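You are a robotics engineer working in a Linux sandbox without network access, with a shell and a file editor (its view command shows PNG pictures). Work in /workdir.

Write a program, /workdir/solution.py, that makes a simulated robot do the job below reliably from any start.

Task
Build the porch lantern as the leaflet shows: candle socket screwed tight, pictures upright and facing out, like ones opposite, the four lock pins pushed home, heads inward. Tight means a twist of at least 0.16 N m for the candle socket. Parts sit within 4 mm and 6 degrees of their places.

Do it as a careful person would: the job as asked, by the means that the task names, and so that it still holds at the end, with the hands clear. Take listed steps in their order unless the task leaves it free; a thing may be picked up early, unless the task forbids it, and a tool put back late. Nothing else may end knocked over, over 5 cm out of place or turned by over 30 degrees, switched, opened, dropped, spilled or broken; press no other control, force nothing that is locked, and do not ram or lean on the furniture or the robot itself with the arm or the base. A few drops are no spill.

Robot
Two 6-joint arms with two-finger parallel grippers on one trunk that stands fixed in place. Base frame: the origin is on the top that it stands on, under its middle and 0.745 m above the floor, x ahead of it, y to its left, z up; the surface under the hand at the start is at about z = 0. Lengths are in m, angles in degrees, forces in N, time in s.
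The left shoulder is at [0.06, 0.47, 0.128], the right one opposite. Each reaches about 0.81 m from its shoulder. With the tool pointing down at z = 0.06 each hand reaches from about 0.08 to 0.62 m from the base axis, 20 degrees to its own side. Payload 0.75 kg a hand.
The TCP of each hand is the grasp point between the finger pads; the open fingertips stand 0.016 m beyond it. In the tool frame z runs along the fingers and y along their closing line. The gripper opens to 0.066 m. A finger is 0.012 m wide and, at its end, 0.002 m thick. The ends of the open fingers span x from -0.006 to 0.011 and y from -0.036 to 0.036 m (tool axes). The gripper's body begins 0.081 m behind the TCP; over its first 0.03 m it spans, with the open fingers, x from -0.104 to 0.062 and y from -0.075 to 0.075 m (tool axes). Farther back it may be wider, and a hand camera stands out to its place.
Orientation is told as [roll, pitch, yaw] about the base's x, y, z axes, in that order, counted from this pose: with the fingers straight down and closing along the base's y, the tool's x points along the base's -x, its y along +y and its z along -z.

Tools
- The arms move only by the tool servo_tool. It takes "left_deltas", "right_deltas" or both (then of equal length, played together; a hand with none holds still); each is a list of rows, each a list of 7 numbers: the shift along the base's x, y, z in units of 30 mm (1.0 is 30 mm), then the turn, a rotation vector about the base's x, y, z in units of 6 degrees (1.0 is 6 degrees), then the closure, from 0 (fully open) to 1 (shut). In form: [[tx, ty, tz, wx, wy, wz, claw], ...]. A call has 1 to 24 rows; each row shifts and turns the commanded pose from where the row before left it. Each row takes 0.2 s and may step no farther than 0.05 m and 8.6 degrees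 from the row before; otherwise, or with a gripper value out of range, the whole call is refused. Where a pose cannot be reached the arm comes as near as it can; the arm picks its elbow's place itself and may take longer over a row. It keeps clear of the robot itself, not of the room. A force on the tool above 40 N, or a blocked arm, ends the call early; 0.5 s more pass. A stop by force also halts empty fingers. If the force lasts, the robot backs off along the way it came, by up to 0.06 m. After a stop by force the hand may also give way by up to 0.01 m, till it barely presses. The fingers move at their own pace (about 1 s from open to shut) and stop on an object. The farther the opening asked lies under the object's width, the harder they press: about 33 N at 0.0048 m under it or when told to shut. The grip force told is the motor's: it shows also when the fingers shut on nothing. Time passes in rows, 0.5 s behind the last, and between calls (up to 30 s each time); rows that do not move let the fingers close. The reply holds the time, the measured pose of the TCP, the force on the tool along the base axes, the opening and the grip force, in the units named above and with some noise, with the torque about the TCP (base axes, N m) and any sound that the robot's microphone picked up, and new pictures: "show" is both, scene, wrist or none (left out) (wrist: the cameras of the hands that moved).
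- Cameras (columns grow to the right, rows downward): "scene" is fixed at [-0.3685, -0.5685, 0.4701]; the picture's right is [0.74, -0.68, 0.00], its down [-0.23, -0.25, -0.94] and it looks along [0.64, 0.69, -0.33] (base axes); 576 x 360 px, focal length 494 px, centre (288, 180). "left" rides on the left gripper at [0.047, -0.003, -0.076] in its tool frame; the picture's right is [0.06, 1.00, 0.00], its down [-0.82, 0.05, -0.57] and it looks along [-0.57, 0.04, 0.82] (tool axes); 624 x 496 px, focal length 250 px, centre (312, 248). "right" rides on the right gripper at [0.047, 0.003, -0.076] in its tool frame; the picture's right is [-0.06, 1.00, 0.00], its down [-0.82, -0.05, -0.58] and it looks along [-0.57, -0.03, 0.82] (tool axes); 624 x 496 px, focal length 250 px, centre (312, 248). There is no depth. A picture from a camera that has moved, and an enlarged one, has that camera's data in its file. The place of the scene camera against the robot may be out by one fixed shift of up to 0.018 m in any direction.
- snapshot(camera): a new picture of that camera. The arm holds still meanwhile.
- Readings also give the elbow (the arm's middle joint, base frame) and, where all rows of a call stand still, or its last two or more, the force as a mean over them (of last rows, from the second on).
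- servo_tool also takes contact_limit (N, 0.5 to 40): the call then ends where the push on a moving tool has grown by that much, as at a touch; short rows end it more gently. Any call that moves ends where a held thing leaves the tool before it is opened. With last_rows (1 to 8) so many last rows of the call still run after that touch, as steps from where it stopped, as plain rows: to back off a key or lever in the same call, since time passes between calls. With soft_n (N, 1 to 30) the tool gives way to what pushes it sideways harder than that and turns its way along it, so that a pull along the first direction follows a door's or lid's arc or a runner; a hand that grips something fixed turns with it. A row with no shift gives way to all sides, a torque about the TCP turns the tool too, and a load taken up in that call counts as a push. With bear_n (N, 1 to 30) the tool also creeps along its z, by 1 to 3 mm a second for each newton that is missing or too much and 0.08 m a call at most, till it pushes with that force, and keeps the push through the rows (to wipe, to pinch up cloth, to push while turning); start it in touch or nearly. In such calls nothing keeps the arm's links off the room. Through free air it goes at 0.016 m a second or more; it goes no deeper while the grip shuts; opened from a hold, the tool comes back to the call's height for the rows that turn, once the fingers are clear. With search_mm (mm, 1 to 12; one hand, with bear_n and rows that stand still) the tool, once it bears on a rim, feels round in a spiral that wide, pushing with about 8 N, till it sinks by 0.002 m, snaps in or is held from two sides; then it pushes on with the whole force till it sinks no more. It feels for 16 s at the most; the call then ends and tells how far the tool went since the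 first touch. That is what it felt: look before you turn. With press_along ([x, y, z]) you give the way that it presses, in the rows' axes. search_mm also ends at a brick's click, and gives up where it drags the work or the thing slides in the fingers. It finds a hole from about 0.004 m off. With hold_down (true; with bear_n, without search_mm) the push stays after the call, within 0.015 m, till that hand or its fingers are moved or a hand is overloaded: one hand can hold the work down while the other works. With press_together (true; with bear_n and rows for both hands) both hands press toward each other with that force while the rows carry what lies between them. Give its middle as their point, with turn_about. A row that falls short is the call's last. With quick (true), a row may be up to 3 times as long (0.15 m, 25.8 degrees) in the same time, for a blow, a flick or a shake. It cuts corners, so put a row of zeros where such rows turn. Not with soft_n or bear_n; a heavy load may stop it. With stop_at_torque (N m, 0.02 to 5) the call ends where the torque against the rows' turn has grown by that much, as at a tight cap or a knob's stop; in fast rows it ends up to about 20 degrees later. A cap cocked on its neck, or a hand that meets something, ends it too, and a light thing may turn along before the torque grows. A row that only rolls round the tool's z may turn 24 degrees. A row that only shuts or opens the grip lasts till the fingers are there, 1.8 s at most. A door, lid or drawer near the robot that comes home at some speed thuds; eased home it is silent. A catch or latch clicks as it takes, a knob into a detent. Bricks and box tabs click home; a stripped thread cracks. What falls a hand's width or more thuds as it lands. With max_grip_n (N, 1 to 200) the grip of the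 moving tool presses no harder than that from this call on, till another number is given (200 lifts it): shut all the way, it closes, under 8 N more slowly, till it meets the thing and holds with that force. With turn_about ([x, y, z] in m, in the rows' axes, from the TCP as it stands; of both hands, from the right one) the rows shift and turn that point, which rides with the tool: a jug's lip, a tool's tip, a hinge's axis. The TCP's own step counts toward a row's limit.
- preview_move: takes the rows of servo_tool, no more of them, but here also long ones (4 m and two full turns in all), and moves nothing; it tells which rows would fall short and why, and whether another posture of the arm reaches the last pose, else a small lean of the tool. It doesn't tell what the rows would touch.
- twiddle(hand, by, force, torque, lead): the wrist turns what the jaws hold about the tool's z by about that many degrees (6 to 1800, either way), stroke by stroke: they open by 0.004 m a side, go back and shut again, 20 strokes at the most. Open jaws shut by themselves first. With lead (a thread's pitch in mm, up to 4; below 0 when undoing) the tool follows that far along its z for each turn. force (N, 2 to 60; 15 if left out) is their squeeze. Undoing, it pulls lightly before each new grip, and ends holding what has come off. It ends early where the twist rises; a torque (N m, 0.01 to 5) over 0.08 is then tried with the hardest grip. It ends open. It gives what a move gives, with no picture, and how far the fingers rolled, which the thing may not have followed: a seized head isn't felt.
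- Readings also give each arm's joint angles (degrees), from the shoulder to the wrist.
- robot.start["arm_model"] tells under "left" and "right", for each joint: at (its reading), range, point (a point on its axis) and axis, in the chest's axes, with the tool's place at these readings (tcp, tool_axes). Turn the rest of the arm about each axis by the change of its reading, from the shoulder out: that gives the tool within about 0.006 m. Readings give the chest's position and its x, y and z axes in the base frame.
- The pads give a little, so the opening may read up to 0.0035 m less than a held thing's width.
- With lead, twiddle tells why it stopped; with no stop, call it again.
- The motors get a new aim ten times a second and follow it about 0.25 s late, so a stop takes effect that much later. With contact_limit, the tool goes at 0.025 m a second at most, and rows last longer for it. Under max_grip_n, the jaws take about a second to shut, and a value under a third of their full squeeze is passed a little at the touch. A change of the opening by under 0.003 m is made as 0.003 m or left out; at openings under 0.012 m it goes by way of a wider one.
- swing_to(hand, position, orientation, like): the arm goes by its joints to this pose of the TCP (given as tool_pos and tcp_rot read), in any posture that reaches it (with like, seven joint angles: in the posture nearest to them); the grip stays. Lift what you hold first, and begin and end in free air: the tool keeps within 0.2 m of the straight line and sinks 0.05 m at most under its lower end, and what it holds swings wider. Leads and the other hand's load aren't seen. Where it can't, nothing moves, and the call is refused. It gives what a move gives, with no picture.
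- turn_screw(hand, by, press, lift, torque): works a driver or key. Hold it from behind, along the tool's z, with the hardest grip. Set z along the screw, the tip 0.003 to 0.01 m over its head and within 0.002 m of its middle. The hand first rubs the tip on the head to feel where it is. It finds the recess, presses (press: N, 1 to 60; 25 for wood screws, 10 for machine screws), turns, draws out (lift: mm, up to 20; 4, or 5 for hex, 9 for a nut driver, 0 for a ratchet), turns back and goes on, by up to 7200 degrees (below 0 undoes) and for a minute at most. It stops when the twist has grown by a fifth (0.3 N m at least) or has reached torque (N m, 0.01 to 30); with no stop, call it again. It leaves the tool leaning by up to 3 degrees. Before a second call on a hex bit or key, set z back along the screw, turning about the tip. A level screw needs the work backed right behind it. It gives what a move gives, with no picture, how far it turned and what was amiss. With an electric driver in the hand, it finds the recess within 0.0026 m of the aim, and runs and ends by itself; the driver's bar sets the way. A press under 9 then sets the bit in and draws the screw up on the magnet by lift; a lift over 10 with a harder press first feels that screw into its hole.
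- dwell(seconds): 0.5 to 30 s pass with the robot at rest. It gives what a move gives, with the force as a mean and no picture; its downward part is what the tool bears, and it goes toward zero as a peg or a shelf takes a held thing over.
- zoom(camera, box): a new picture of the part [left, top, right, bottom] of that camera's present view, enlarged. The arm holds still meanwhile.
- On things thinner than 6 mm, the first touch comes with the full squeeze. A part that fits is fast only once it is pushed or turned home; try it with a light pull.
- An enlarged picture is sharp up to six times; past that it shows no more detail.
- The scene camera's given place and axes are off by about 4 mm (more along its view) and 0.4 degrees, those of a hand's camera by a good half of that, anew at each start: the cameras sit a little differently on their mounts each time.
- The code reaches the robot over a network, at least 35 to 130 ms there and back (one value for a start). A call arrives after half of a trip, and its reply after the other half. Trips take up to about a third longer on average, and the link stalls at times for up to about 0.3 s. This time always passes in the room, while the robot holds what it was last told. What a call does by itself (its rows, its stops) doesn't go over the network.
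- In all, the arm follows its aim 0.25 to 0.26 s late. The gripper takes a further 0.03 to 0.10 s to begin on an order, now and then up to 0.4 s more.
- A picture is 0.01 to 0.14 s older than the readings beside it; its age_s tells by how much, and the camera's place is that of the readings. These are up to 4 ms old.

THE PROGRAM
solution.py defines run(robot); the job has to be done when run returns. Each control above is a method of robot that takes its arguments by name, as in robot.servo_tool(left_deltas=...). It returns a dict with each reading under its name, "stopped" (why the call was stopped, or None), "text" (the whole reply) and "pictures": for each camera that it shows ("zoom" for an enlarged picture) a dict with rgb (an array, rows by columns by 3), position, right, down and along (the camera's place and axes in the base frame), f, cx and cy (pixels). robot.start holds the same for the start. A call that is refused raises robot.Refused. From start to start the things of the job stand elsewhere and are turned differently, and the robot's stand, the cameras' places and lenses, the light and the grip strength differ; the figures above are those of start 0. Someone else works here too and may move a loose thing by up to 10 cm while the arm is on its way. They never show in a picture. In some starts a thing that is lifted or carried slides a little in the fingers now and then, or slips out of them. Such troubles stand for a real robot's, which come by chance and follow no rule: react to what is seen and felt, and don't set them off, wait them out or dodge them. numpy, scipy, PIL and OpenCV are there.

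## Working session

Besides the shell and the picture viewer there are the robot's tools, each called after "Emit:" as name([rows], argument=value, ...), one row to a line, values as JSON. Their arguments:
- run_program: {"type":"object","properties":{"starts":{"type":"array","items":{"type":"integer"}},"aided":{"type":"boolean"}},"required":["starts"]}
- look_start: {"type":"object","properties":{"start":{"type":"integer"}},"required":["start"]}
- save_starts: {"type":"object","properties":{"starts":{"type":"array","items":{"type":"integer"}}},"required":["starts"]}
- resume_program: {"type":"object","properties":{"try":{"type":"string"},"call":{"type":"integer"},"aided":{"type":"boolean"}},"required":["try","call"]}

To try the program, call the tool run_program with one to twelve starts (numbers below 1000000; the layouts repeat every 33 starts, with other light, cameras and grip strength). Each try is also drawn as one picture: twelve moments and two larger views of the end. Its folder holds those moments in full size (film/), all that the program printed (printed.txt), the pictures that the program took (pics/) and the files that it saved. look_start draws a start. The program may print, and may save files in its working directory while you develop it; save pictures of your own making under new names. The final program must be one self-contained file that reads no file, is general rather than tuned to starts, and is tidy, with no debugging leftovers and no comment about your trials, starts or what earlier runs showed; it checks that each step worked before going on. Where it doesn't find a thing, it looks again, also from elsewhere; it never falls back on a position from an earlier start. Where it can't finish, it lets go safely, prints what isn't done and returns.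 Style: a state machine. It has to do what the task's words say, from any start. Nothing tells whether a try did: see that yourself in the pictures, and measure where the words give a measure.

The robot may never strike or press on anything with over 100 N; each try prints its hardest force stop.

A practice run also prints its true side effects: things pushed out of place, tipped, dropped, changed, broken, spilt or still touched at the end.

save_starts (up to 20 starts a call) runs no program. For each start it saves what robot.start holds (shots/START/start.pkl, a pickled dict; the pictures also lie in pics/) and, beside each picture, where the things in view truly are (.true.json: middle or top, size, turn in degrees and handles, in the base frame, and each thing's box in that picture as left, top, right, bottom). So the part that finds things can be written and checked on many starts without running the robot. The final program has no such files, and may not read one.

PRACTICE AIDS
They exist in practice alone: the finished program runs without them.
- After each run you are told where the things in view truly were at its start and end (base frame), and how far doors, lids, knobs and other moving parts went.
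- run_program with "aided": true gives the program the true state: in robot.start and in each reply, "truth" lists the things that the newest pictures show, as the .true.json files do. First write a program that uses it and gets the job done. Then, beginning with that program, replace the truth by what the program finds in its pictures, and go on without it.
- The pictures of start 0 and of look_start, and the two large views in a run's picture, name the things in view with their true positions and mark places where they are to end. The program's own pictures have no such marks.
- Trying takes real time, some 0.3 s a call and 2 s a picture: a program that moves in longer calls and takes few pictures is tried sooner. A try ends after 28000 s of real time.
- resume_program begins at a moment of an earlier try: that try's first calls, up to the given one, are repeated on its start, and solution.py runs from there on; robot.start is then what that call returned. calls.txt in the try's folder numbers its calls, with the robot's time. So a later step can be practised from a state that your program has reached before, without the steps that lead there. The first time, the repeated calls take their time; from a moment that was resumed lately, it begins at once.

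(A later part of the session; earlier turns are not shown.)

View /workdir/dev/a.png

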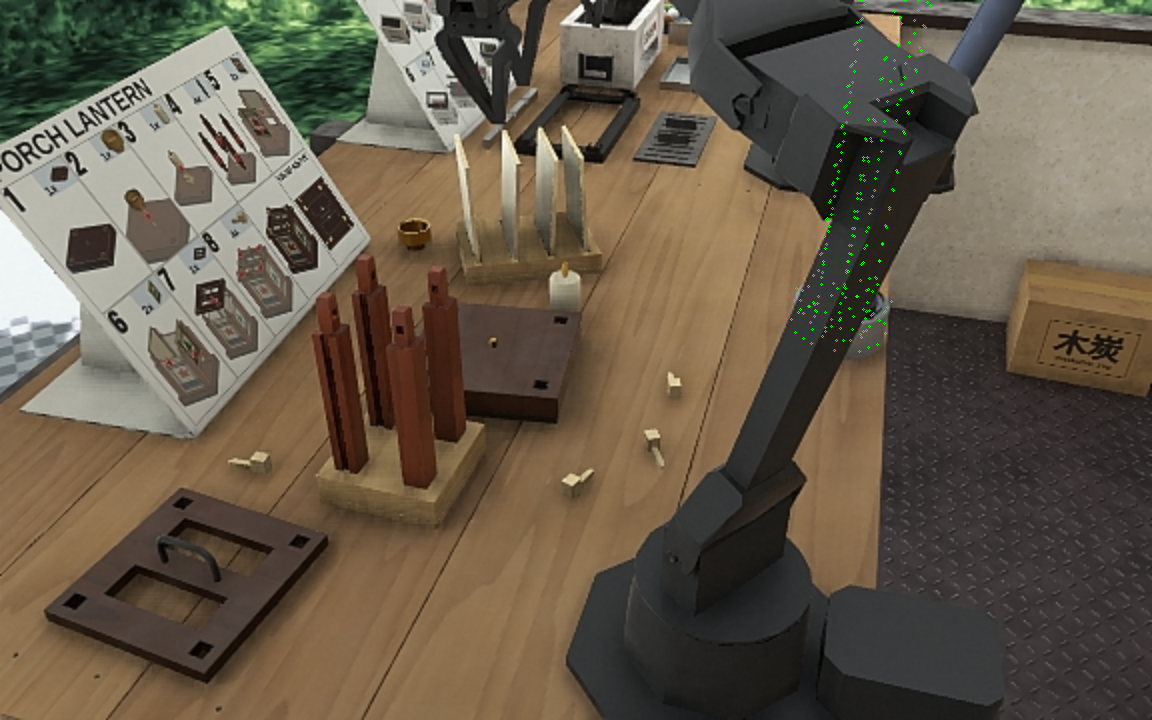

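```bash
cd /workdir; wc -l src/*.py; ls; ls runs | tail; cat dev/build.sh; cat dev/lg.sh; cat dev/ed.py
```

```text
   170 src/a_base.py
   220 src/b_shapes.py
   191 src/c_vision.py
   206 src/d_world.py
   251 src/e_arm.py
   147 src/f_find.py
   138 src/g_plan.py
   211 src/h_eyes.py
   460 src/i_grips.py
   517 src/z_job.py
  2511 total
dev
pics
runs
shots
solution.py
src
start0
032_start1
033_start1
034_start13
034_start19
034_start2
034_start21
034_start25
034_start4
034_start6
034_start9
#!/bin/bash
# usage: build.sh [resume pkl|-] [stop expr over s,name] ; dev build with harness
cd /workdir; R=${1:--}; [ "$R" = "-" ] && R=None || R="'/workdir/$R'"
S=$(python - <<'PY'
import re
t=open('/workdir/src/z_job.py').read()
print([m for m in re.findall(r"    def (\w+)\(self\):",t) if f"'{m}'" in t])
PY
)
{ cat src/*.py dev/dbg.py; echo "RESUME=$R"; echo "STOP=lambda s,name: ${2:-False}"; echo "STATES=$S"; [ -f dev/extra.py ] && cat dev/extra.py; } > solution.py
python -c "exec(open('/workdir/solution.py').read());print(STATES)"
#!/bin/bash
# lg.sh RUN from to pattern width
f=$(ls -d /workdir/runs/$1*|head -1)/log.txt
awk -F'[[ ]' -v a=${2:-0} -v b=${3:-99999} '$2>=a && $2<=b' $f | grep -E "${4:-.}" | uniq | cut -c1-${5:-260}
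def sub(f,a,b):
    f='/workdir/'+(f if '/' in f else 'src/'+f);s=open(f).read(); assert s.count(a)==1,(f,s.count(a),a); open(f,'w').write(s.replace(a,b))
def between(f,a,b,new):
    f='/workdir/'+(f if '/' in f else 'src/'+f);s=open(f).read(); assert s.count(a)==1,(f,s.count(a),a); i=s.index(a);j=s.index(b,i+1) if b else len(s); open(f,'w').write(s[:i]+new+s[j:])
```

```bash
cd /workdir; cat src/a_base.py src/b_shapes.py
```

```text
"""Builds the porch lantern with two arms.

The program keeps one estimate of both arms' calibration and of the pose of every part, and
improves it by fitting edge models of the parts to each picture. A state machine works through
the leaflet; every state checks its result by sight and touch before the next one begins.
"""
import contextlib
import itertools

import cv2
import numpy as np
from scipy.sparse.csgraph import dijkstra
from scipy.spatial import ConvexHull
from scipy.spatial.transform import Rotation

MM = 0.001
DEG = np.pi / 180
UP = np.array([0.0, 0.0, 1.0])
TOOL_DOWN = np.diag([-1.0, 1.0, -1.0])
RANDOM = np.random.default_rng(0)
norm = np.linalg.norm


class StepFailed(Exception):
    """A step did not give the result that it was meant to give."""


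# ---------------------------------------------------------------- poses

def rot_x(angle):
    c, s = np.cos(angle), np.sin(angle)
    return np.array([[1, 0, 0], [0, c, -s], [0, s, c]])


def rot_y(angle):
    c, s = np.cos(angle), np.sin(angle)
    return np.array([[c, 0, s], [0, 1, 0], [-s, 0, c]])


def rot_z(angle):
    c, s = np.cos(angle), np.sin(angle)
    return np.array([[c, -s, 0], [s, c, 0], [0, 0, 1]])


def turn(vector):
    """Rotation matrix of a rotation vector."""
    return cv2.Rodrigues(np.array(vector, float))[0]


def turn_vector(matrix):
    """Rotation vector of a rotation or a pose."""
    return Rotation.from_matrix(matrix[:3, :3]).as_rotvec()


def pose(position=(0, 0, 0), rotation=None):
    result = np.eye(4)
    result[:3, 3] = position
    if rotation is not None:
        result[:3, :3] = rotation
    return result


def inverse(frame):
    return pose(-frame[:3, :3].T @ frame[:3, 3], frame[:3, :3].T)


def apply(frame, points):
    return np.asarray(points) @ frame[:3, :3].T + frame[:3, 3]


def raised(frame, height):
    return pose(UP * height) @ frame


def small_pose(step):
    """Pose of a six-vector: a shift and a rotation vector."""
    return pose(step[:3], turn(step[3:]))


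def difference(start, end):
    """Six-vector that leads from one pose to another, in the axes of the first."""
    between = inverse(start) @ end
    return np.r_[between[:3, 3], turn_vector(between)]


def blend(start, end, share):
    return start @ small_pose(difference(start, end) * share)


def adjoint(frame):
    """Takes a small motion in a frame's own axes to the axes of its parent."""
    (x, y, z), rotation = frame[:3, 3], frame[:3, :3]
    result = np.zeros((6, 6))
    result[:3, :3] = result[3:, 3:] = rotation
    result[:3, 3:] = np.array([[0, -z, y], [z, 0, -x], [-y, x, 0]]) @ rotation
    return result


def shortened(vector, amount):
    return vector * max(0, 1 - amount / (norm(vector) + 1e-9))


def spread(shift, angle):
    """Covariance of a pose from its standard deviations in mm and degrees."""
    return np.diag(np.r_[np.ones(3) * shift * MM, np.ones(3) * angle * DEG] ** 2)


def yaw_of(frame):
    return np.arctan2(frame[1, 0], frame[0, 0])


def tilt_of(frame):
    return np.arccos(np.clip(frame[2, 2], -1, 1))


def tool_rotation(heading, lean, spin=0.0):
    """Tool that points down, leaned towards a heading and spun about its own axis."""
    return rot_z(heading) @ rot_y(-lean) @ TOOL_DOWN @ rot_z(spin)


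# ---------------------------------------------------------------- arm kinematics

UPPER_ARM = np.array([0.06, 0.0, 0.3])
UPPER, CRANK = norm(UPPER_ARM), np.arctan2(UPPER_ARM[0], UPPER_ARM[2])
FOREARM = 0.3
HAND = 0.1997
STRETCH = 0.601
JOINT_LOW = np.array([-150, -100, 14, -168, 9, -168]) * DEG
JOINT_HIGH = np.array([150, 68, 152, 168, 125, 168]) * DEG
JOINT_STOPS = np.array([[-172, -103, 13, -174, 3, -174], [172, 69.8, 156, 174, 125.8, 174]]) * DEG


def links(joints):
    """Poses of the upper arm, the forearm and the tool, seen from the shoulder."""
    upper = rot_z(joints[0]) @ rot_y(joints[1])
    fore = upper @ rot_y(joints[2])
    hand = fore @ rot_z(joints[3]) @ rot_y(joints[4]) @ rot_z(joints[5])
    elbow = upper @ UPPER_ARM
    tool = elbow + fore[:, 2] * FOREARM + hand[:, 2] * HAND
    return pose(rotation=upper), pose(elbow, fore), pose(tool, hand)


def forward(joints):
    return links(joints)[2]


def joint_twists(joints):
    """The tool's motion about the shoulder for a unit turn of each joint."""
    upper, fore, tool = links(joints)
    wrist = tool[:3, 3] - HAND * tool[:3, 2]
    points = np.array([upper[:3, 3], upper[:3, 3], fore[:3, 3], wrist, wrist, wrist])
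    axes = np.array([UP, upper[:3, 1], upper[:3, 1], fore[:3, 2],
                     fore[:3, :3] @ rot_z(joints[3])[:, 1], tool[:3, 2]])
    return np.vstack([np.cross(points, axes).T, axes.T])


def solve_joints(tools):
    """Joint angles for tool poses seen from the shoulder; beyond reach the arm is stretched."""
    x, y, z = np.moveaxis(tools[..., :3, 3] - HAND * tools[..., :3, 2], -1, 0)
    cosine = (x * x + y * y + z * z - UPPER ** 2 - FOREARM ** 2) / (2 * UPPER * FOREARM)
    bend, waist = np.arccos(np.minimum(cosine, 1)), np.arctan2(y, x)
    slope = np.arctan2(np.hypot(x, y), z) - np.arctan2(FOREARM * np.sin(bend), UPPER + FOREARM * np.cos(bend))
    first, second, third = np.moveaxis(tools[..., :3, :3], (-2, -1), (0, 1))
    ahead, left = np.cos(waist) * first + np.sin(waist) * second, np.cos(waist) * second - np.sin(waist) * first
    c, s = np.cos(slope + bend), np.sin(slope + bend)
    down, outward = c * ahead - s * third, s * ahead + c * third
    return np.stack([waist, slope - CRANK, bend + CRANK, np.arctan2(left[2], down[2]),
                     np.arctan2(np.hypot(left[2], down[2]), outward[2]), np.arctan2(outward[1], -outward[0])], -1)


# ---------------------------------------------------------------- shapes (lengths in mm)

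def rectangle(half_x, half_y, z, x=0.0, y=0.0):
    return np.array([(x + a * half_x, y + b * half_y, z)
                     for a, b in ((-1, -1), (1, -1), (1, 1), (-1, 1))], float)


def circle(radius, z, corners=32):
    angles = np.arange(corners) * 2 * np.pi / corners
    return np.c_[radius * np.cos(angles), radius * np.sin(angles), np.full(corners, z)]


def box(half_x, half_y, low, high, x=0.0, y=0.0):
    return np.r_[rectangle(half_x, half_y, low, x, y), rectangle(half_x, half_y, high, x, y)]


def drum(radius, low, high):
    return np.r_[circle(radius, low, 12), circle(radius, high, 12)]


def outline(corners):
    return list(zip(corners, np.roll(corners, -1, axis=0)))


def uprights(corners):
    return list(zip(*np.split(corners, 2)))


def wires(corners):
    low, high = np.split(corners, 2)
    return outline(low) + outline(high) + uprights(corners)


def along(edges, spacing):
    """Points spread over line segments, with the index of the segment of each."""
    counts = np.maximum(np.round(spacing), 1).astype(int)
    index = np.repeat(np.arange(len(edges)), counts)
    share = (np.arange(len(index)) - (np.cumsum(counts) - counts)[index] + 0.5) / counts[index]
    return edges[index, 0] + (edges[index, 1] - edges[index, 0]) * share[:, None], index


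class Shape:
    """Convex solids for collisions and sight lines, and the edges that show in a picture.

    A solid is given by its corners, a tube by its radius and the heights of its ends.
    """

    def __init__(self, solids, edges=(), tubes=(), symmetry=1, grain=6):
        self.symmetry = symmetry
        self.edges = np.array(edges, float).reshape(-1, 2, 3) * MM
        self.tubes = np.array(tubes, float).reshape(-1, 3) * MM
        self.corners = np.vstack(solids) * MM
        self.centre = (self.corners.min(0) + self.corners.max(0)) / 2
        self.half = self.corners.max(0) - self.centre
        self.radius = norm(self.corners - self.centre, axis=1).max()
        hulls = [ConvexHull(np.array(solid) * MM) for solid in solids]
        planes = [np.unique(hull.equations.round(7), axis=0) for hull in hulls]
        most = max(len(faces) for faces in planes)
        self.planes = np.array([np.resize(faces, (most, 4)) for faces in planes])
        sides = np.vstack([hull.points[hull.simplices[:, pair]]
                           for hull in hulls for pair in ([0, 1], [1, 2], [0, 2])])
        points, _ = along(sides, norm(sides[:, 1] - sides[:, 0], axis=1) / (grain * MM / 2))
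        faces = [np.array([(a, b, 1 - a - b) for a in shares for b in shares if a + b < 1]) @ triangle
                 for hull in hulls for triangle in hull.points[hull.simplices]
                 for shares in [np.arange(0.1, 1, min(0.02 / np.ptp(triangle, axis=0).max(), 1))]]
        points = np.vstack([self.corners, points, *faces])
        _, first = np.unique(np.round(points / (grain * MM)), axis=0, return_index=True)
        self.skin = points[np.union1d(first, np.arange(len(self.corners)))]

    def distance(self, points):
        """Lower bound of each point's distance from the shape; negative inside."""
        return (self.planes[..., :3] @ points.T + self.planes[..., 3:]).max(1).min(0)

    def blocks(self, points, eye, margin):
        """Which of the points the shape, grown by a margin, hides from an eye."""
        start = self.planes[..., :3] @ points.T + self.planes[..., 3:] - margin
        slope = self.planes[..., :3] @ (eye - points).T
        crossing = -start / np.where(np.abs(slope) < 1e-12, 1e-12, slope)
        enter = np.where(slope < 0, crossing, 0).max(1).clip(0)
        leave = np.where(slope >= 0, crossing, 1).min(1).clip(None, 1)
        return (leave > enter).any(0)

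    def contours(self, eye):
        """The edges, with the outlines of the tubes as an eye sees them."""
        lines = [self.edges]
        for radius, low, high in self.tubes:
            half = np.arccos(min(radius / max(np.hypot(eye[0], eye[1]), 1e-6), 1))
            for angle in np.arctan2(eye[1], eye[0]) + np.array([-half, half]):
                x, y = radius * np.cos(angle), radius * np.sin(angle)
                lines.append([[(x, y, low), (x, y, high)]])
        return np.concatenate(lines)


PITCH = 60
BASE_TOP = 34
STUD_TOP = 42
POST_FOOT = 22
POST_BODY = 140
POST_TOP = 171
FRAME_THICKNESS = 12
PANEL_HALF_WIDTH = 53
PANEL_HEIGHT = 139
SOCKET_HEIGHT = 30
SOCKET_FLOOR = 15
POST_PLACES = rectangle(32.5, 32.5, 31)
RACK_SLOTS = (-66, -22, 22, 66)
RACK_FLOOR = 8
CORNERS = ((-PITCH, -PITCH), (PITCH, -PITCH), (PITCH, PITCH), (-PITCH, PITCH))


def base_shape(half=80, low=10.5, mortise=6.9, stud=4):
    plate = box(half, half, low, BASE_TOP)
    edges = wires(plate) + outline(circle(stud - 1, STUD_TOP, 12))
    for x, y in CORNERS:
        edges += outline(rectangle(mortise, mortise, BASE_TOP, x, y))
    return Shape([plate, box(half - 6, half - 6, 0, low), drum(stud, BASE_TOP, STUD_TOP)], edges,
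                 [(stud, BASE_TOP, STUD_TOP - 1)], 4)


def post_shape(half=10.85, body=POST_BODY, top=POST_TOP, foot=POST_FOOT, tenon=6, groove=3.3,
               bevel=1.5, hole=3, hole_low=12, hole_high=19):
    """Origin at the lower shoulder; grooves on the +x and +y faces, pin hole along x."""
    shaft = box(half, half, 0, body)
    head, heel = box(tenon, tenon, body, top - 2), box(tenon, tenon, 2 - foot, 0)
    edges = wires(shaft) + uprights(head) + uprights(heel)
    edges += outline(rectangle(tenon - bevel, tenon - bevel, top))
    edges += outline(rectangle(tenon - bevel, tenon - bevel, -foot))
    for side in (-1, 1):
        edges += [((half, side * groove, 0), (half, side * groove, body)),
                  ((side * groove, half, 0), (side * groove, half, body))]
        window = rectangle((hole_high - hole_low) / 2, hole, side * tenon,
                           body + (hole_low + hole_high) / 2)
        edges += outline(window[:, ::-1])
    tips = [np.r_[block, rectangle(tenon - bevel, tenon - bevel, z)]
            for block, z in ((head, top), (heel, -foot))]
    return Shape([shaft] + tips, edges, grain=5)


def panel_shape(half=PANEL_HALF_WIDTH, thick=2.5, height=PANEL_HEIGHT, stile=8.9, rail=9.7):
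    """Origin in the middle of the lower edge; the picture faces -y."""
    slab = box(half, thick, 0, height)
    window = rectangle(half - stile, height / 2 - rail, -thick, y=height / 2)
    return Shape([slab], wires(slab) + outline(window[:, [0, 2, 1]]))


def frame_shape(half=76, thick=FRAME_THICKNESS, hole=6.6, window=46, bar=12, bow=22, top=44):
    """Origin in the middle of the underside; the handle runs along x."""
    edges = wires(box(half, half, 0, thick))
    for x, y in CORNERS:
        edges += outline(rectangle(hole, hole, thick, x, y))
    for side in (-1, 1):
        edges += outline(rectangle(window, (window - bar) / 2, thick, y=side * (window + bar) / 2))
    handle = [box(bow + 3, 3, top - 6, top)] + [box(3, 3, thick, top, x) for x in (-bow, bow)]
    rim, middle = (half - window) / 2, (half + window) / 2
    bars = [box(half, bar, 0, thick)] + [box(half, rim, 0, thick, y=y) for y in (-middle, middle)]
    bars += [box(rim, half, 0, thick, x) for x in (-middle, middle)]
    return Shape(bars + handle, edges, symmetry=2)


def socket_shape(radius=21, lip=19, bore=17.75, sunk=28.8, neck=12.2, low=13):
    edges = outline(circle(radius, SOCKET_HEIGHT)) + outline(circle(lip, SOCKET_HEIGHT))
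    edges += outline(circle(bore, sunk)) + outline(circle(radius, low)) + outline(circle(neck, 0, 24))
    return Shape([drum(radius, low, sunk), drum(neck, 0, low)], edges,
                 [(radius, low, SOCKET_HEIGHT), (neck, 0, low)], 0)


def candle_shape(radius=17, low=1.5, high=51.5, rim=15.9, top=53):
    edges = outline(circle(radius, low)) + outline(circle(rim, top))
    body = np.r_[drum(radius, low, high), circle(rim, top, 12), circle(rim, 0, 12)]
    return Shape([body, drum(3.5, top, 73)], edges, [(radius, low, high)], 0)


def pin_shape(back=13.8, half=5.9, height=15.9, shank=2.7, high=6, taper=22, tip=1.6, tip_low=1,
              tip_high=4.2):
    """Origin on the ground under the front of the head; the tip points along +x."""
    head = box(back / 2, half, 0, height, -back / 2)
    stem = box(taper / 2, shank, 0, high, taper / 2)
    point = np.array([(26, -tip, tip_low), (26, tip, tip_low), (26, -tip, tip_high), (26, tip, tip_high)])
    edges = wires(head) + [stem[pair] for pair in ([0, 1], [3, 2], [4, 5], [7, 6])]
    edges += list(zip(stem[[1, 2, 5, 6]], point)) + outline(point[[0, 1, 3, 2]])
    return Shape([head, np.r_[stem, point]], edges, grain=4)


def holder_shape(half_x, half_y, height, symmetry, holes):
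    block = box(half_x, half_y, 0, height)
    return Shape([block], wires(block) + [edge for hole in holes for edge in outline(hole)],
                 symmetry=symmetry, grain=8)


def on_leaflet(across, up):
    """Points of the leaflet, which leans back from the middle of its lower edge."""
    return np.array([(v * np.sin(30.5 * DEG), u, v * np.cos(30.5 * DEG)) for v in up for u in across])


def leaflet_shape(half=212, height=306):
    sheet = on_leaflet((-half, half), (0, height))
    return Shape([np.r_[sheet, sheet + (4, 0, 0)]], outline(sheet[[0, 1, 3, 2]]), grain=20)


BASE, POST, PANEL, FRAME = base_shape(), post_shape(), panel_shape(), frame_shape()
SOCKET, CANDLE, PIN, LEAFLET = socket_shape(), candle_shape(), pin_shape(), leaflet_shape()
POST_HOLDER = holder_shape(56, 56, 31, 4, [rectangle(6.6, 6.6, 31, x, y) for x, y, _ in POST_PLACES])
LANTERN = Shape([box(80, 80, 0, BASE_TOP + POST_TOP)], grain=10)
PANEL_HOLDER = holder_shape(62, 82, 26, 2, [rectangle(54, 3.1, 26, y=y) for y in RACK_SLOTS])

FINGER = Shape([np.r_[rectangle(6, 1, 16, 2.5, 1), rectangle(29, 12, -45, 2.5, 15),
                      rectangle(29, 12.5, -58, 2.5, 16), rectangle(22, 12, -78, 2.5, 16)]], grain=5)
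PALM = Shape([box(30, 76, -108, -77), box(30, 24, -140, -84, -87), box(22, 14, -96, -70, 44),
              box(50, 30, -135, -85, -15), drum(55, -178, -130), drum(42, -235, -178)], grain=12)
FOREARM_LINK = Shape([box(28, 32, -30, 300)], grain=20)
UPPER_LINK = Shape([np.r_[box(30, 40, -30, 300), box(30, 40, 270, 330, 60)]], grain=25)
PEDESTAL = Shape([drum(75, -128, -45), drum(55, -45, 30)], grain=15)
TRUNK = Shape([drum(50, 0, 40), drum(30, 0, 700)], grain=20)


def finger_poses(opening):
    """The two fingers in the tool's frame; one is the mirror image of the other."""
    return [pose((0, side * opening / 2, 0), np.diag([1.0, side, 1.0])) for side in (1, -1)]
```

```bash
cd /workdir; cat src/c_vision.py src/d_world.py
```

```text
# ---------------------------------------------------------------- pictures

BINS = 8
OPPONENT = np.array([[1 / 3, 1 / 3, 1 / 3], [1.2, -1.2, 0], [0.5, 0.5, -1]], np.float32)


class Lens:
    """The pinhole model of a picture."""

    def __init__(self, data):
        self.focal = data['f']
        self.centre = np.array([data['cx'], data['cy']]) - 0.5
        self.size = np.array(np.shape(data['rgb'])[1::-1])

    def project(self, points):
        """Pixels of points in the camera's frame; points behind it land far outside."""
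        depth = points[..., 2:]
        pixels = points[..., :2] / np.maximum(depth, 0.005) * self.focal + self.centre
        return np.where(depth > 0.005, pixels, -1e4)

    def contains(self, pixels, border=3):
        return ((pixels > border) & (pixels < self.size - 1 - border)).all(-1)


class Picture(Lens):
    """One camera picture with the edge measurements that are made in it."""

    def __init__(self, data, camera=None):
        super().__init__(data)
        self.camera, self.rgb, self.maps = camera, np.asarray(data['rgb'])[..., :3], {}
        self.channels = cv2.GaussianBlur(self.rgb.astype(np.float32), (0, 0), 0.7) @ OPPONENT.T

    def edge_map(self, level):
        """Edge strength by direction, pooled over blocks of `level` pixels."""
        if 0 not in self.maps:
            dx, dy = (cv2.Sobel(self.channels, -1, *order) / 4 for order in ((1, 0), (0, 1)))
            xx, yy, xy = (dx * dx).sum(2), (dy * dy).sum(2), (dx * dy).sum(2)
            light = cv2.blur(self.channels[..., 0], (5, 5)) + 25
            strength = np.clip((np.sqrt(xx + yy) / light - 0.03) / 0.15, 0, 1)
            angle = np.arctan2(2 * xy, xx - yy) / 2
            self.maps[0] = [strength * np.cos(angle - np.float32(k * np.pi / BINS)) ** 12
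                            for k in range(BINS)]
        if level not in self.maps:
            layers = []
            for layer in self.maps[0]:
                layer = cv2.dilate(layer, np.ones((level | 1, level | 1)))
                layer = cv2.resize(layer, None, fx=1 / level, fy=1 / level,
                                   interpolation=cv2.INTER_AREA)
                layer = cv2.GaussianBlur(layer, (0, 0), 1.2) - 0.7 * cv2.blur(layer, (11, 11))
                layers.append(np.pad(layer, 1))
            self.maps[level] = np.array(layers)
        return self.maps[level]

    def edge_score(self, pixels, normals, level):
        """How well an edge of the given direction shows at each pixel."""
        layers = self.edge_map(level)
        bins = np.round(np.arctan2(normals[..., 1], normals[..., 0]) / np.pi * BINS).astype(int)
        cells = np.clip((pixels + 0.5) / level + 1, 0, np.array(layers.shape[:0:-1]) - 1).astype(int)
        return layers[bins % BINS, cells[..., 1], cells[..., 0]]

    def edges_near(self, pixels, normals, reach):
        """Offsets and strengths of the edges met along each normal."""
        steps = np.arange(-np.ceil(reach) - 2, np.ceil(reach) + 2.1, 0.5)
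        tangents = normals[:, ::-1] * [1, -1]
        rows = []
        for side in (-2, -1, 0, 1, 2):
            grid = (pixels + side * tangents)[:, None] + normals[:, None] * steps[:, None]
            rows.append(cv2.remap(self.channels, grid.astype(np.float32), None, cv2.INTER_CUBIC,
                                  borderMode=cv2.BORDER_REPLICATE))
        profile = np.mean(rows, 0)
        slope = norm(profile[:, 4:] - profile[:, :-4], axis=2)
        slant = norm((rows[3] + rows[4] - rows[0] - rows[1])[:, 3:-3] / 3, axis=2)
        light = (profile[:, 5:-1, 0] + profile[:, 1:-5, 0]) / 2 + 25
        before, middle, after = slope[:, :-2], slope[:, 1:-1], slope[:, 2:]
        peak = (middle > before) & (middle >= after)
        offsets = steps[3:-3] + 0.25 * (before - after) / np.minimum(before - 2 * middle + after, -1e-6)
        strength = np.clip(((middle - slant) / light - 0.02) / 0.06, 0, 1)
        return np.where(peak, offsets, 0), strength * peak


class EdgeSamples:
    """Points on the visible edges of a shape, and how they move in the picture with its pose."""

    def __init__(self, picture, shape, relative, hidden):
        eye = inverse(relative)[:3, 3]
        lines = shape.contours(eye)
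        length = norm(lines[:, 1] - lines[:, 0], axis=1)
        depth = np.maximum(apply(relative, lines)[..., 2].mean(1), 0.04)
        ends = picture.project(apply(relative, lines))
        span = np.minimum(norm(ends[:, 1] - ends[:, 0], axis=1), length / depth * picture.focal)
        points, index = along(lines, span / 6)
        keep = picture.contains(picture.project(apply(relative, points)))
        keep[keep] = ~(shape.blocks(points[keep], eye, -0.2 * MM) | hidden(points[keep]))
        self.points, index = points[keep], index[keep]
        self.repeats = np.maximum(np.round(span / 6) * np.clip(10 * MM / length, 1 / 3, None), 1)[index]
        seen = apply(relative, self.points)
        self.pixels = picture.project(seen)
        self.scale = picture.focal / seen[:, 2]
        rays = np.zeros((len(seen), 2, 3))
        rays[:, 0, 0] = rays[:, 1, 1] = 1
        rays[:, :, 2] = -seen[:, :2] / seen[:, 2:]
        shifts = rays @ relative[:3, :3] * self.scale[:, None, None]
        self.motion = np.concatenate([shifts, np.cross(self.points[:, None], shifts)], axis=2)
        tangents = (shifts @ (lines[index, 1] - lines[index, 0])[..., None])[..., 0]
        self.normals = tangents[:, ::-1] * [1, -1] / (norm(tangents, axis=1, keepdims=True) + 1e-12)
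        self.across = (self.normals[:, None] @ self.motion)[:, 0]

    def __len__(self):
        return len(self.points)

    def doubt(self, covariance):
        """Typical standard deviation of the edges' places, in pixels."""
        return np.sqrt(np.percentile(((self.across @ covariance) * self.across).sum(1), 80))


class Fit:
    """A shape's pose in a camera's frame, found from the edges near a first guess."""

    def __init__(self, picture, shape, expected, covariance, hidden, guess):
        self.relative, self.support, self.count, self.merit = guess, 0.0, 0, -np.inf
        stiffness = np.linalg.inv(covariance + spread(0.05, 0.02))
        for widths in ((3, 2.2, 1.6, 1.2, 1), (1.4, 1, 1)):
            samples = EdgeSamples(picture, shape, self.relative, lambda p: hidden(p, self.relative))
            if len(samples) < 10:
                return
            tolerance = np.hypot(0.6, 0.2 * MM * samples.scale)
            variance = 0.4 ** 2 + (0.2 * MM * samples.scale) ** 2 * samples.repeats
            offsets, strength = picture.edges_near(samples.pixels, samples.normals,
                                                   min(2.5 * widths[0] * tolerance.max(), 14))
            pull, step = stiffness @ difference(self.relative, expected), np.zeros(6)
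            for width in widths:
                miss = (offsets - (samples.across @ step)[:, None]) / (width * tolerance[:, None])
                match = strength * np.exp(-miss ** 2 / 2)
                total = match.sum(1) + 1e-9
                weighted = samples.across.T * (total / (total + 0.3) / variance)
                self.information = weighted @ samples.across
                self.gradient = weighted @ ((match * offsets).sum(1) / total)
                step = np.linalg.solve(self.information + stiffness, self.gradient + pull)
            self.gradient = self.gradient - self.information @ step
            self.relative = self.relative @ small_pose(step)
        self.samples, self.matches = samples, match.max(1)
        self.support, self.count = self.matches.mean(), len(samples)
        offset = difference(expected, self.relative)
        self.surprise = np.sqrt(offset @ stiffness @ offset)
        self.merit = self.support - 0.008 * self.surprise ** 2
        self.good = self.support > 0.45 + 2 / self.count and self.surprise < 6


def first_guesses(picture, samples, covariance, count=3):
    """Pose offsets within a covariance at which the edges match best, coarse to fine."""
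    doubt = samples.doubt(covariance)
    if doubt < 1.5:
        return []
    some = np.linspace(0, len(samples) - 1, min(len(samples), 140)).astype(int)
    pixels, normals = samples.pixels[some], samples.normals[some]
    motion, across = samples.motion[some], samples.across[some]
    root = np.linalg.cholesky(covariance + spread(0.01, 0.01))
    gains, axes = np.linalg.eigh((across @ root).T @ (across @ root) / len(some))
    draws = RANDOM.normal(size=(2500, 6)) * 1.3
    levels = [level for level in (8, 4, 2) if doubt > 2.5 * level or level == 2] + [2, 1]
    for level in levels:
        moved = pixels + (motion @ (root @ draws.T)).transpose(2, 0, 1)
        score = picture.edge_score(moved, normals, level).mean(1) - 0.002 * (draws ** 2).sum(1)
        order = np.argsort(-score)[:400]
        places, leaders = draws[order] @ (across @ root).T, []
        free = np.ones(len(order), bool)
        while free.any() and len(leaders) < 12:
            first = free.argmax()
            leaders.append(draws[order[first]])
            free &= np.sqrt(((places - places[first]) ** 2).mean(1)) > 1.5 * level
        jitter = np.minimum(0.6, 0.8 * level / np.sqrt(np.maximum(gains, 1e-9)))
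        draws = np.repeat(leaders, 100, axis=0)
        draws += RANDOM.normal(size=draws.shape) * jitter @ axes.T * RANDOM.random((len(draws), 1))
    return [root @ leader for leader in leaders[:count]]


def fit_shape(picture, shape, expected, covariance, hidden, pinned=None):
    """The best fit of a shape near its expected pose, or None where too little of it shows."""
    samples = EdgeSamples(picture, shape, expected, lambda points: hidden(points, expected))
    if len(samples) < 10:
        return None
    if pinned:
        hold = samples.across.T @ samples.across / len(samples) * 4 / pinned ** 2
        covariance = np.linalg.inv(np.linalg.inv(covariance + spread(0.05, 0.02)) + hold)
    guesses = [np.zeros(6)] + first_guesses(picture, samples, covariance)
    fits = [Fit(picture, shape, expected, covariance, hidden, expected @ small_pose(guess))
            for guess in guesses]
    best = max(fits, key=lambda fit: fit.merit)
    return best if best.count else None


# ---------------------------------------------------------------- the estimate of the world

WORK_AREA = np.array([[-0.06, -0.42], [0.68, 0.74]])


class Node:
    """A frame whose pose on its parent is part of the estimate."""

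    def __init__(self, world, parent, local, covariance):
        self.world, self.parent, self.local = world, parent, local
        self.block = world.enrol(self)
        self.forget(covariance)

    def pose(self):
        return self.local if self.parent is None else self.parent.pose() @ self.local

    def own_motion(self):
        return adjoint(self.pose())

    def jacobian(self):
        """The frame's motion in the base frame for a change of each estimated number."""
        result = np.zeros((6, len(self.world.covariance))) if self.parent is None \
            else self.parent.jacobian()
        result[:, self.block] += self.own_motion()
        return result

    def correct(self, step):
        self.local = self.local @ small_pose(step)

    def forget(self, covariance):
        """Drops what is known about the pose and starts anew from a covariance."""
        self.world.covariance[self.block] = self.world.covariance[:, self.block] = 0
        self.loosen(covariance)

    def loosen(self, covariance):
        self.world.covariance[self.block, self.block] += covariance

    def fade(self, keep, covariance):
        """Lets a passing error decay towards zero and a new one take its place."""
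        self.local = blend(np.eye(4), self.local, keep)
        self.world.covariance[self.block] *= keep
        self.world.covariance[:, self.block] *= keep
        self.loosen((1 - keep ** 2) * covariance)


class Linkage(Node):
    """An arm's joints; the estimated numbers are the offsets of their readings."""

    def __init__(self, world, shoulder, covariance):
        super().__init__(world, shoulder, None, covariance)
        self.readings, self.offsets = np.zeros(6), np.zeros(6)

    def pose(self):
        return self.parent.pose() @ forward(self.readings + self.offsets)

    def own_motion(self):
        return adjoint(self.parent.pose()) @ joint_twists(self.readings + self.offsets)

    def correct(self, step):
        self.offsets = self.offsets + step


class Camera(Node):
    """A camera on a hand or in the room."""

    def __init__(self, world, name, parent, local, covariance, data):
        super().__init__(world, parent, local, covariance)
        self.name, self.lens, self.table_colours = name, Lens(data), []


class Body(Node):
    """A thing on the table, in a holder, in a hand or in the lantern."""

    def __init__(self, world, name, shape):
        super().__init__(world, None, np.eye(4), np.zeros((6, 6)))
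        self.name, self.shape = name, shape
        self.known, self.seat, self.sunk, self.fast = False, None, 0.0, False
        self.kind, self.votes, self.slack, self.last_place = None, np.zeros(4), None, None

    def put(self, parent, where, covariance, slack=None):
        """Sets the body at a pose in the base frame, from now on riding on a parent.

        The slack is the covariance of the shifts that it may make there unnoticed.
        """
        self.parent, self.known, self.slack = parent, True, covariance if slack is None else slack
        self.local = where if parent is None else inverse(parent.pose()) @ where
        self.forget(covariance)

    def unseat(self):
        if self.seat:
            self.seat.body = None
        self.seat, self.fast, self.sunk = None, False, 0.0

    def lose(self):
        """Notes that the body is no longer where it was."""
        self.unseat()
        self.parent, self.local, self.known, self.last_place = None, self.pose(), False, self.middle()

    def middle(self):
        return apply(self.pose(), self.shape.centre)

    def corners(self):
        return apply(self.pose(), self.shape.corners)


class World:
    """Kalman filter over the calibration of arms and cameras and the poses of all bodies."""

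    def __init__(self):
        self.nodes, self.bodies, self.arms = [], [], []
        self.covariance = np.zeros((0, 0))
        self.floor, self.area = 0.0, WORK_AREA.copy()

    def enrol(self, node):
        self.nodes.append(node)
        self.covariance = np.pad(self.covariance, (0, 6))
        return slice(len(self.covariance) - 6, len(self.covariance))

    def add(self, name, shape):
        self.bodies.append(Body(self, name, shape))
        return self.bodies[-1]

    def sensitivity(self, observer, body):
        """How a body moves against another frame, in its own axes, with each estimated number."""
        return adjoint(inverse(body.pose())) @ (body.jacobian() - observer.jacobian())

    def doubt(self, observer, body):
        rows = self.sensitivity(observer, body)
        return rows @ self.covariance @ rows.T

    def solids(self, skip=()):
        """Pose, shape and owner of everything that takes up room."""
        found = [(body.pose(), body.shape, body) for body in self.bodies if body.known]
        found += [(where, shape, arm) for arm in self.arms for where, shape in arm.solids()]
        found.append((np.eye(4), TRUNK, None))
        return [solid for solid in found if solid[2] not in skip]

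    def screen(self, camera, where, skip=()):
        """A test of which points, given in a camera's frame, are hidden from it at a pose."""
        own = [arm for arm in self.arms if arm.camera is camera]
        view = inverse(where)
        solids = [(view @ frame, shape, 0.5 * MM if isinstance(owner, Body) else 3 * MM)
                  for frame, shape, owner in self.solids([*skip, *own])]
        solids += [(inverse(camera.local) @ frame, FINGER, 2.5 * MM)
                   for arm in own for frame in finger_poses(arm.opening)]
        centres = np.array([apply(frame, shape.centre) for frame, shape, _ in solids])
        radii = np.array([shape.radius + margin for _, shape, margin in solids])

        def hidden(points):
            result = np.zeros(len(points), bool)
            share = np.clip(centres @ points.T / (points ** 2).sum(1), 0, 1)
            near = norm(centres[:, None] - share[..., None] * points, axis=2) < radii[:, None]
            for index in np.flatnonzero(near.any(1)):
                frame, shape, margin = solids[index]
                back, some = inverse(frame), near[index] & ~result
                result[some] = shape.blocks(apply(back, points[some]), back[:3, 3], margin)
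            return result
        return hidden

    def fit(self, picture, body, pinned=None, slack=0):
        """Fits a body near its expected place; `pinned` says to how many pixels that is right."""
        camera = picture.camera.pose()
        screen = self.screen(picture.camera, camera, [body])
        expected, covariance = inverse(camera) @ body.pose(), self.doubt(picture.camera, body)
        return fit_shape(picture, body.shape, expected, covariance + slack,
                         lambda points, relative: screen(apply(relative, points)), pinned)

    def absorb(self, camera, body, fit):
        """Corrects the whole estimate with one fit."""
        damping = np.linalg.inv(np.eye(6) + fit.information @ spread(0.12, 0.08))
        information, gradient = damping @ fit.information, damping @ fit.gradient
        total = np.zeros(len(self.covariance))
        for _ in range(4):
            rows = self.sensitivity(camera, body)
            miss = difference(inverse(camera.pose()) @ body.pose(), fit.relative)
            shared = self.covariance @ rows.T
            gain = shared @ np.linalg.inv(np.eye(6) + information @ rows @ shared)
            step = gain @ (information @ (miss + rows @ total) + gradient) - total
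            total += step
            for node in self.nodes:
                node.correct(step[node.block])
            if np.abs(step).max() < 2e-3:
                break
        self.covariance -= gain @ information @ shared.T
        self.covariance = (self.covariance + self.covariance.T) / 2

    def measure(self, picture, bodies, watched):
        """Fits bodies in a picture, one after another; gives the fit of each that shows.

        A watched body that fits badly is sought within its slack.
        """
        fits = {}
        for body in bodies:
            fit = self.fit(picture, body) if body.known else None
            if fit and body in watched and (fit.support < 0.75 or fit.surprise > 4):
                wide = self.fit(picture, body, slack=body.slack)
                if wide and wide.good and wide.count > 25 and wide.merit > max(fit.merit + 0.1, 0.55):
                    body.loosen(body.slack)
                    fit = wide
            if fit:
                fits[body] = fit
                if fit.good:
                    self.absorb(picture.camera, body, fit)
        return fits
```

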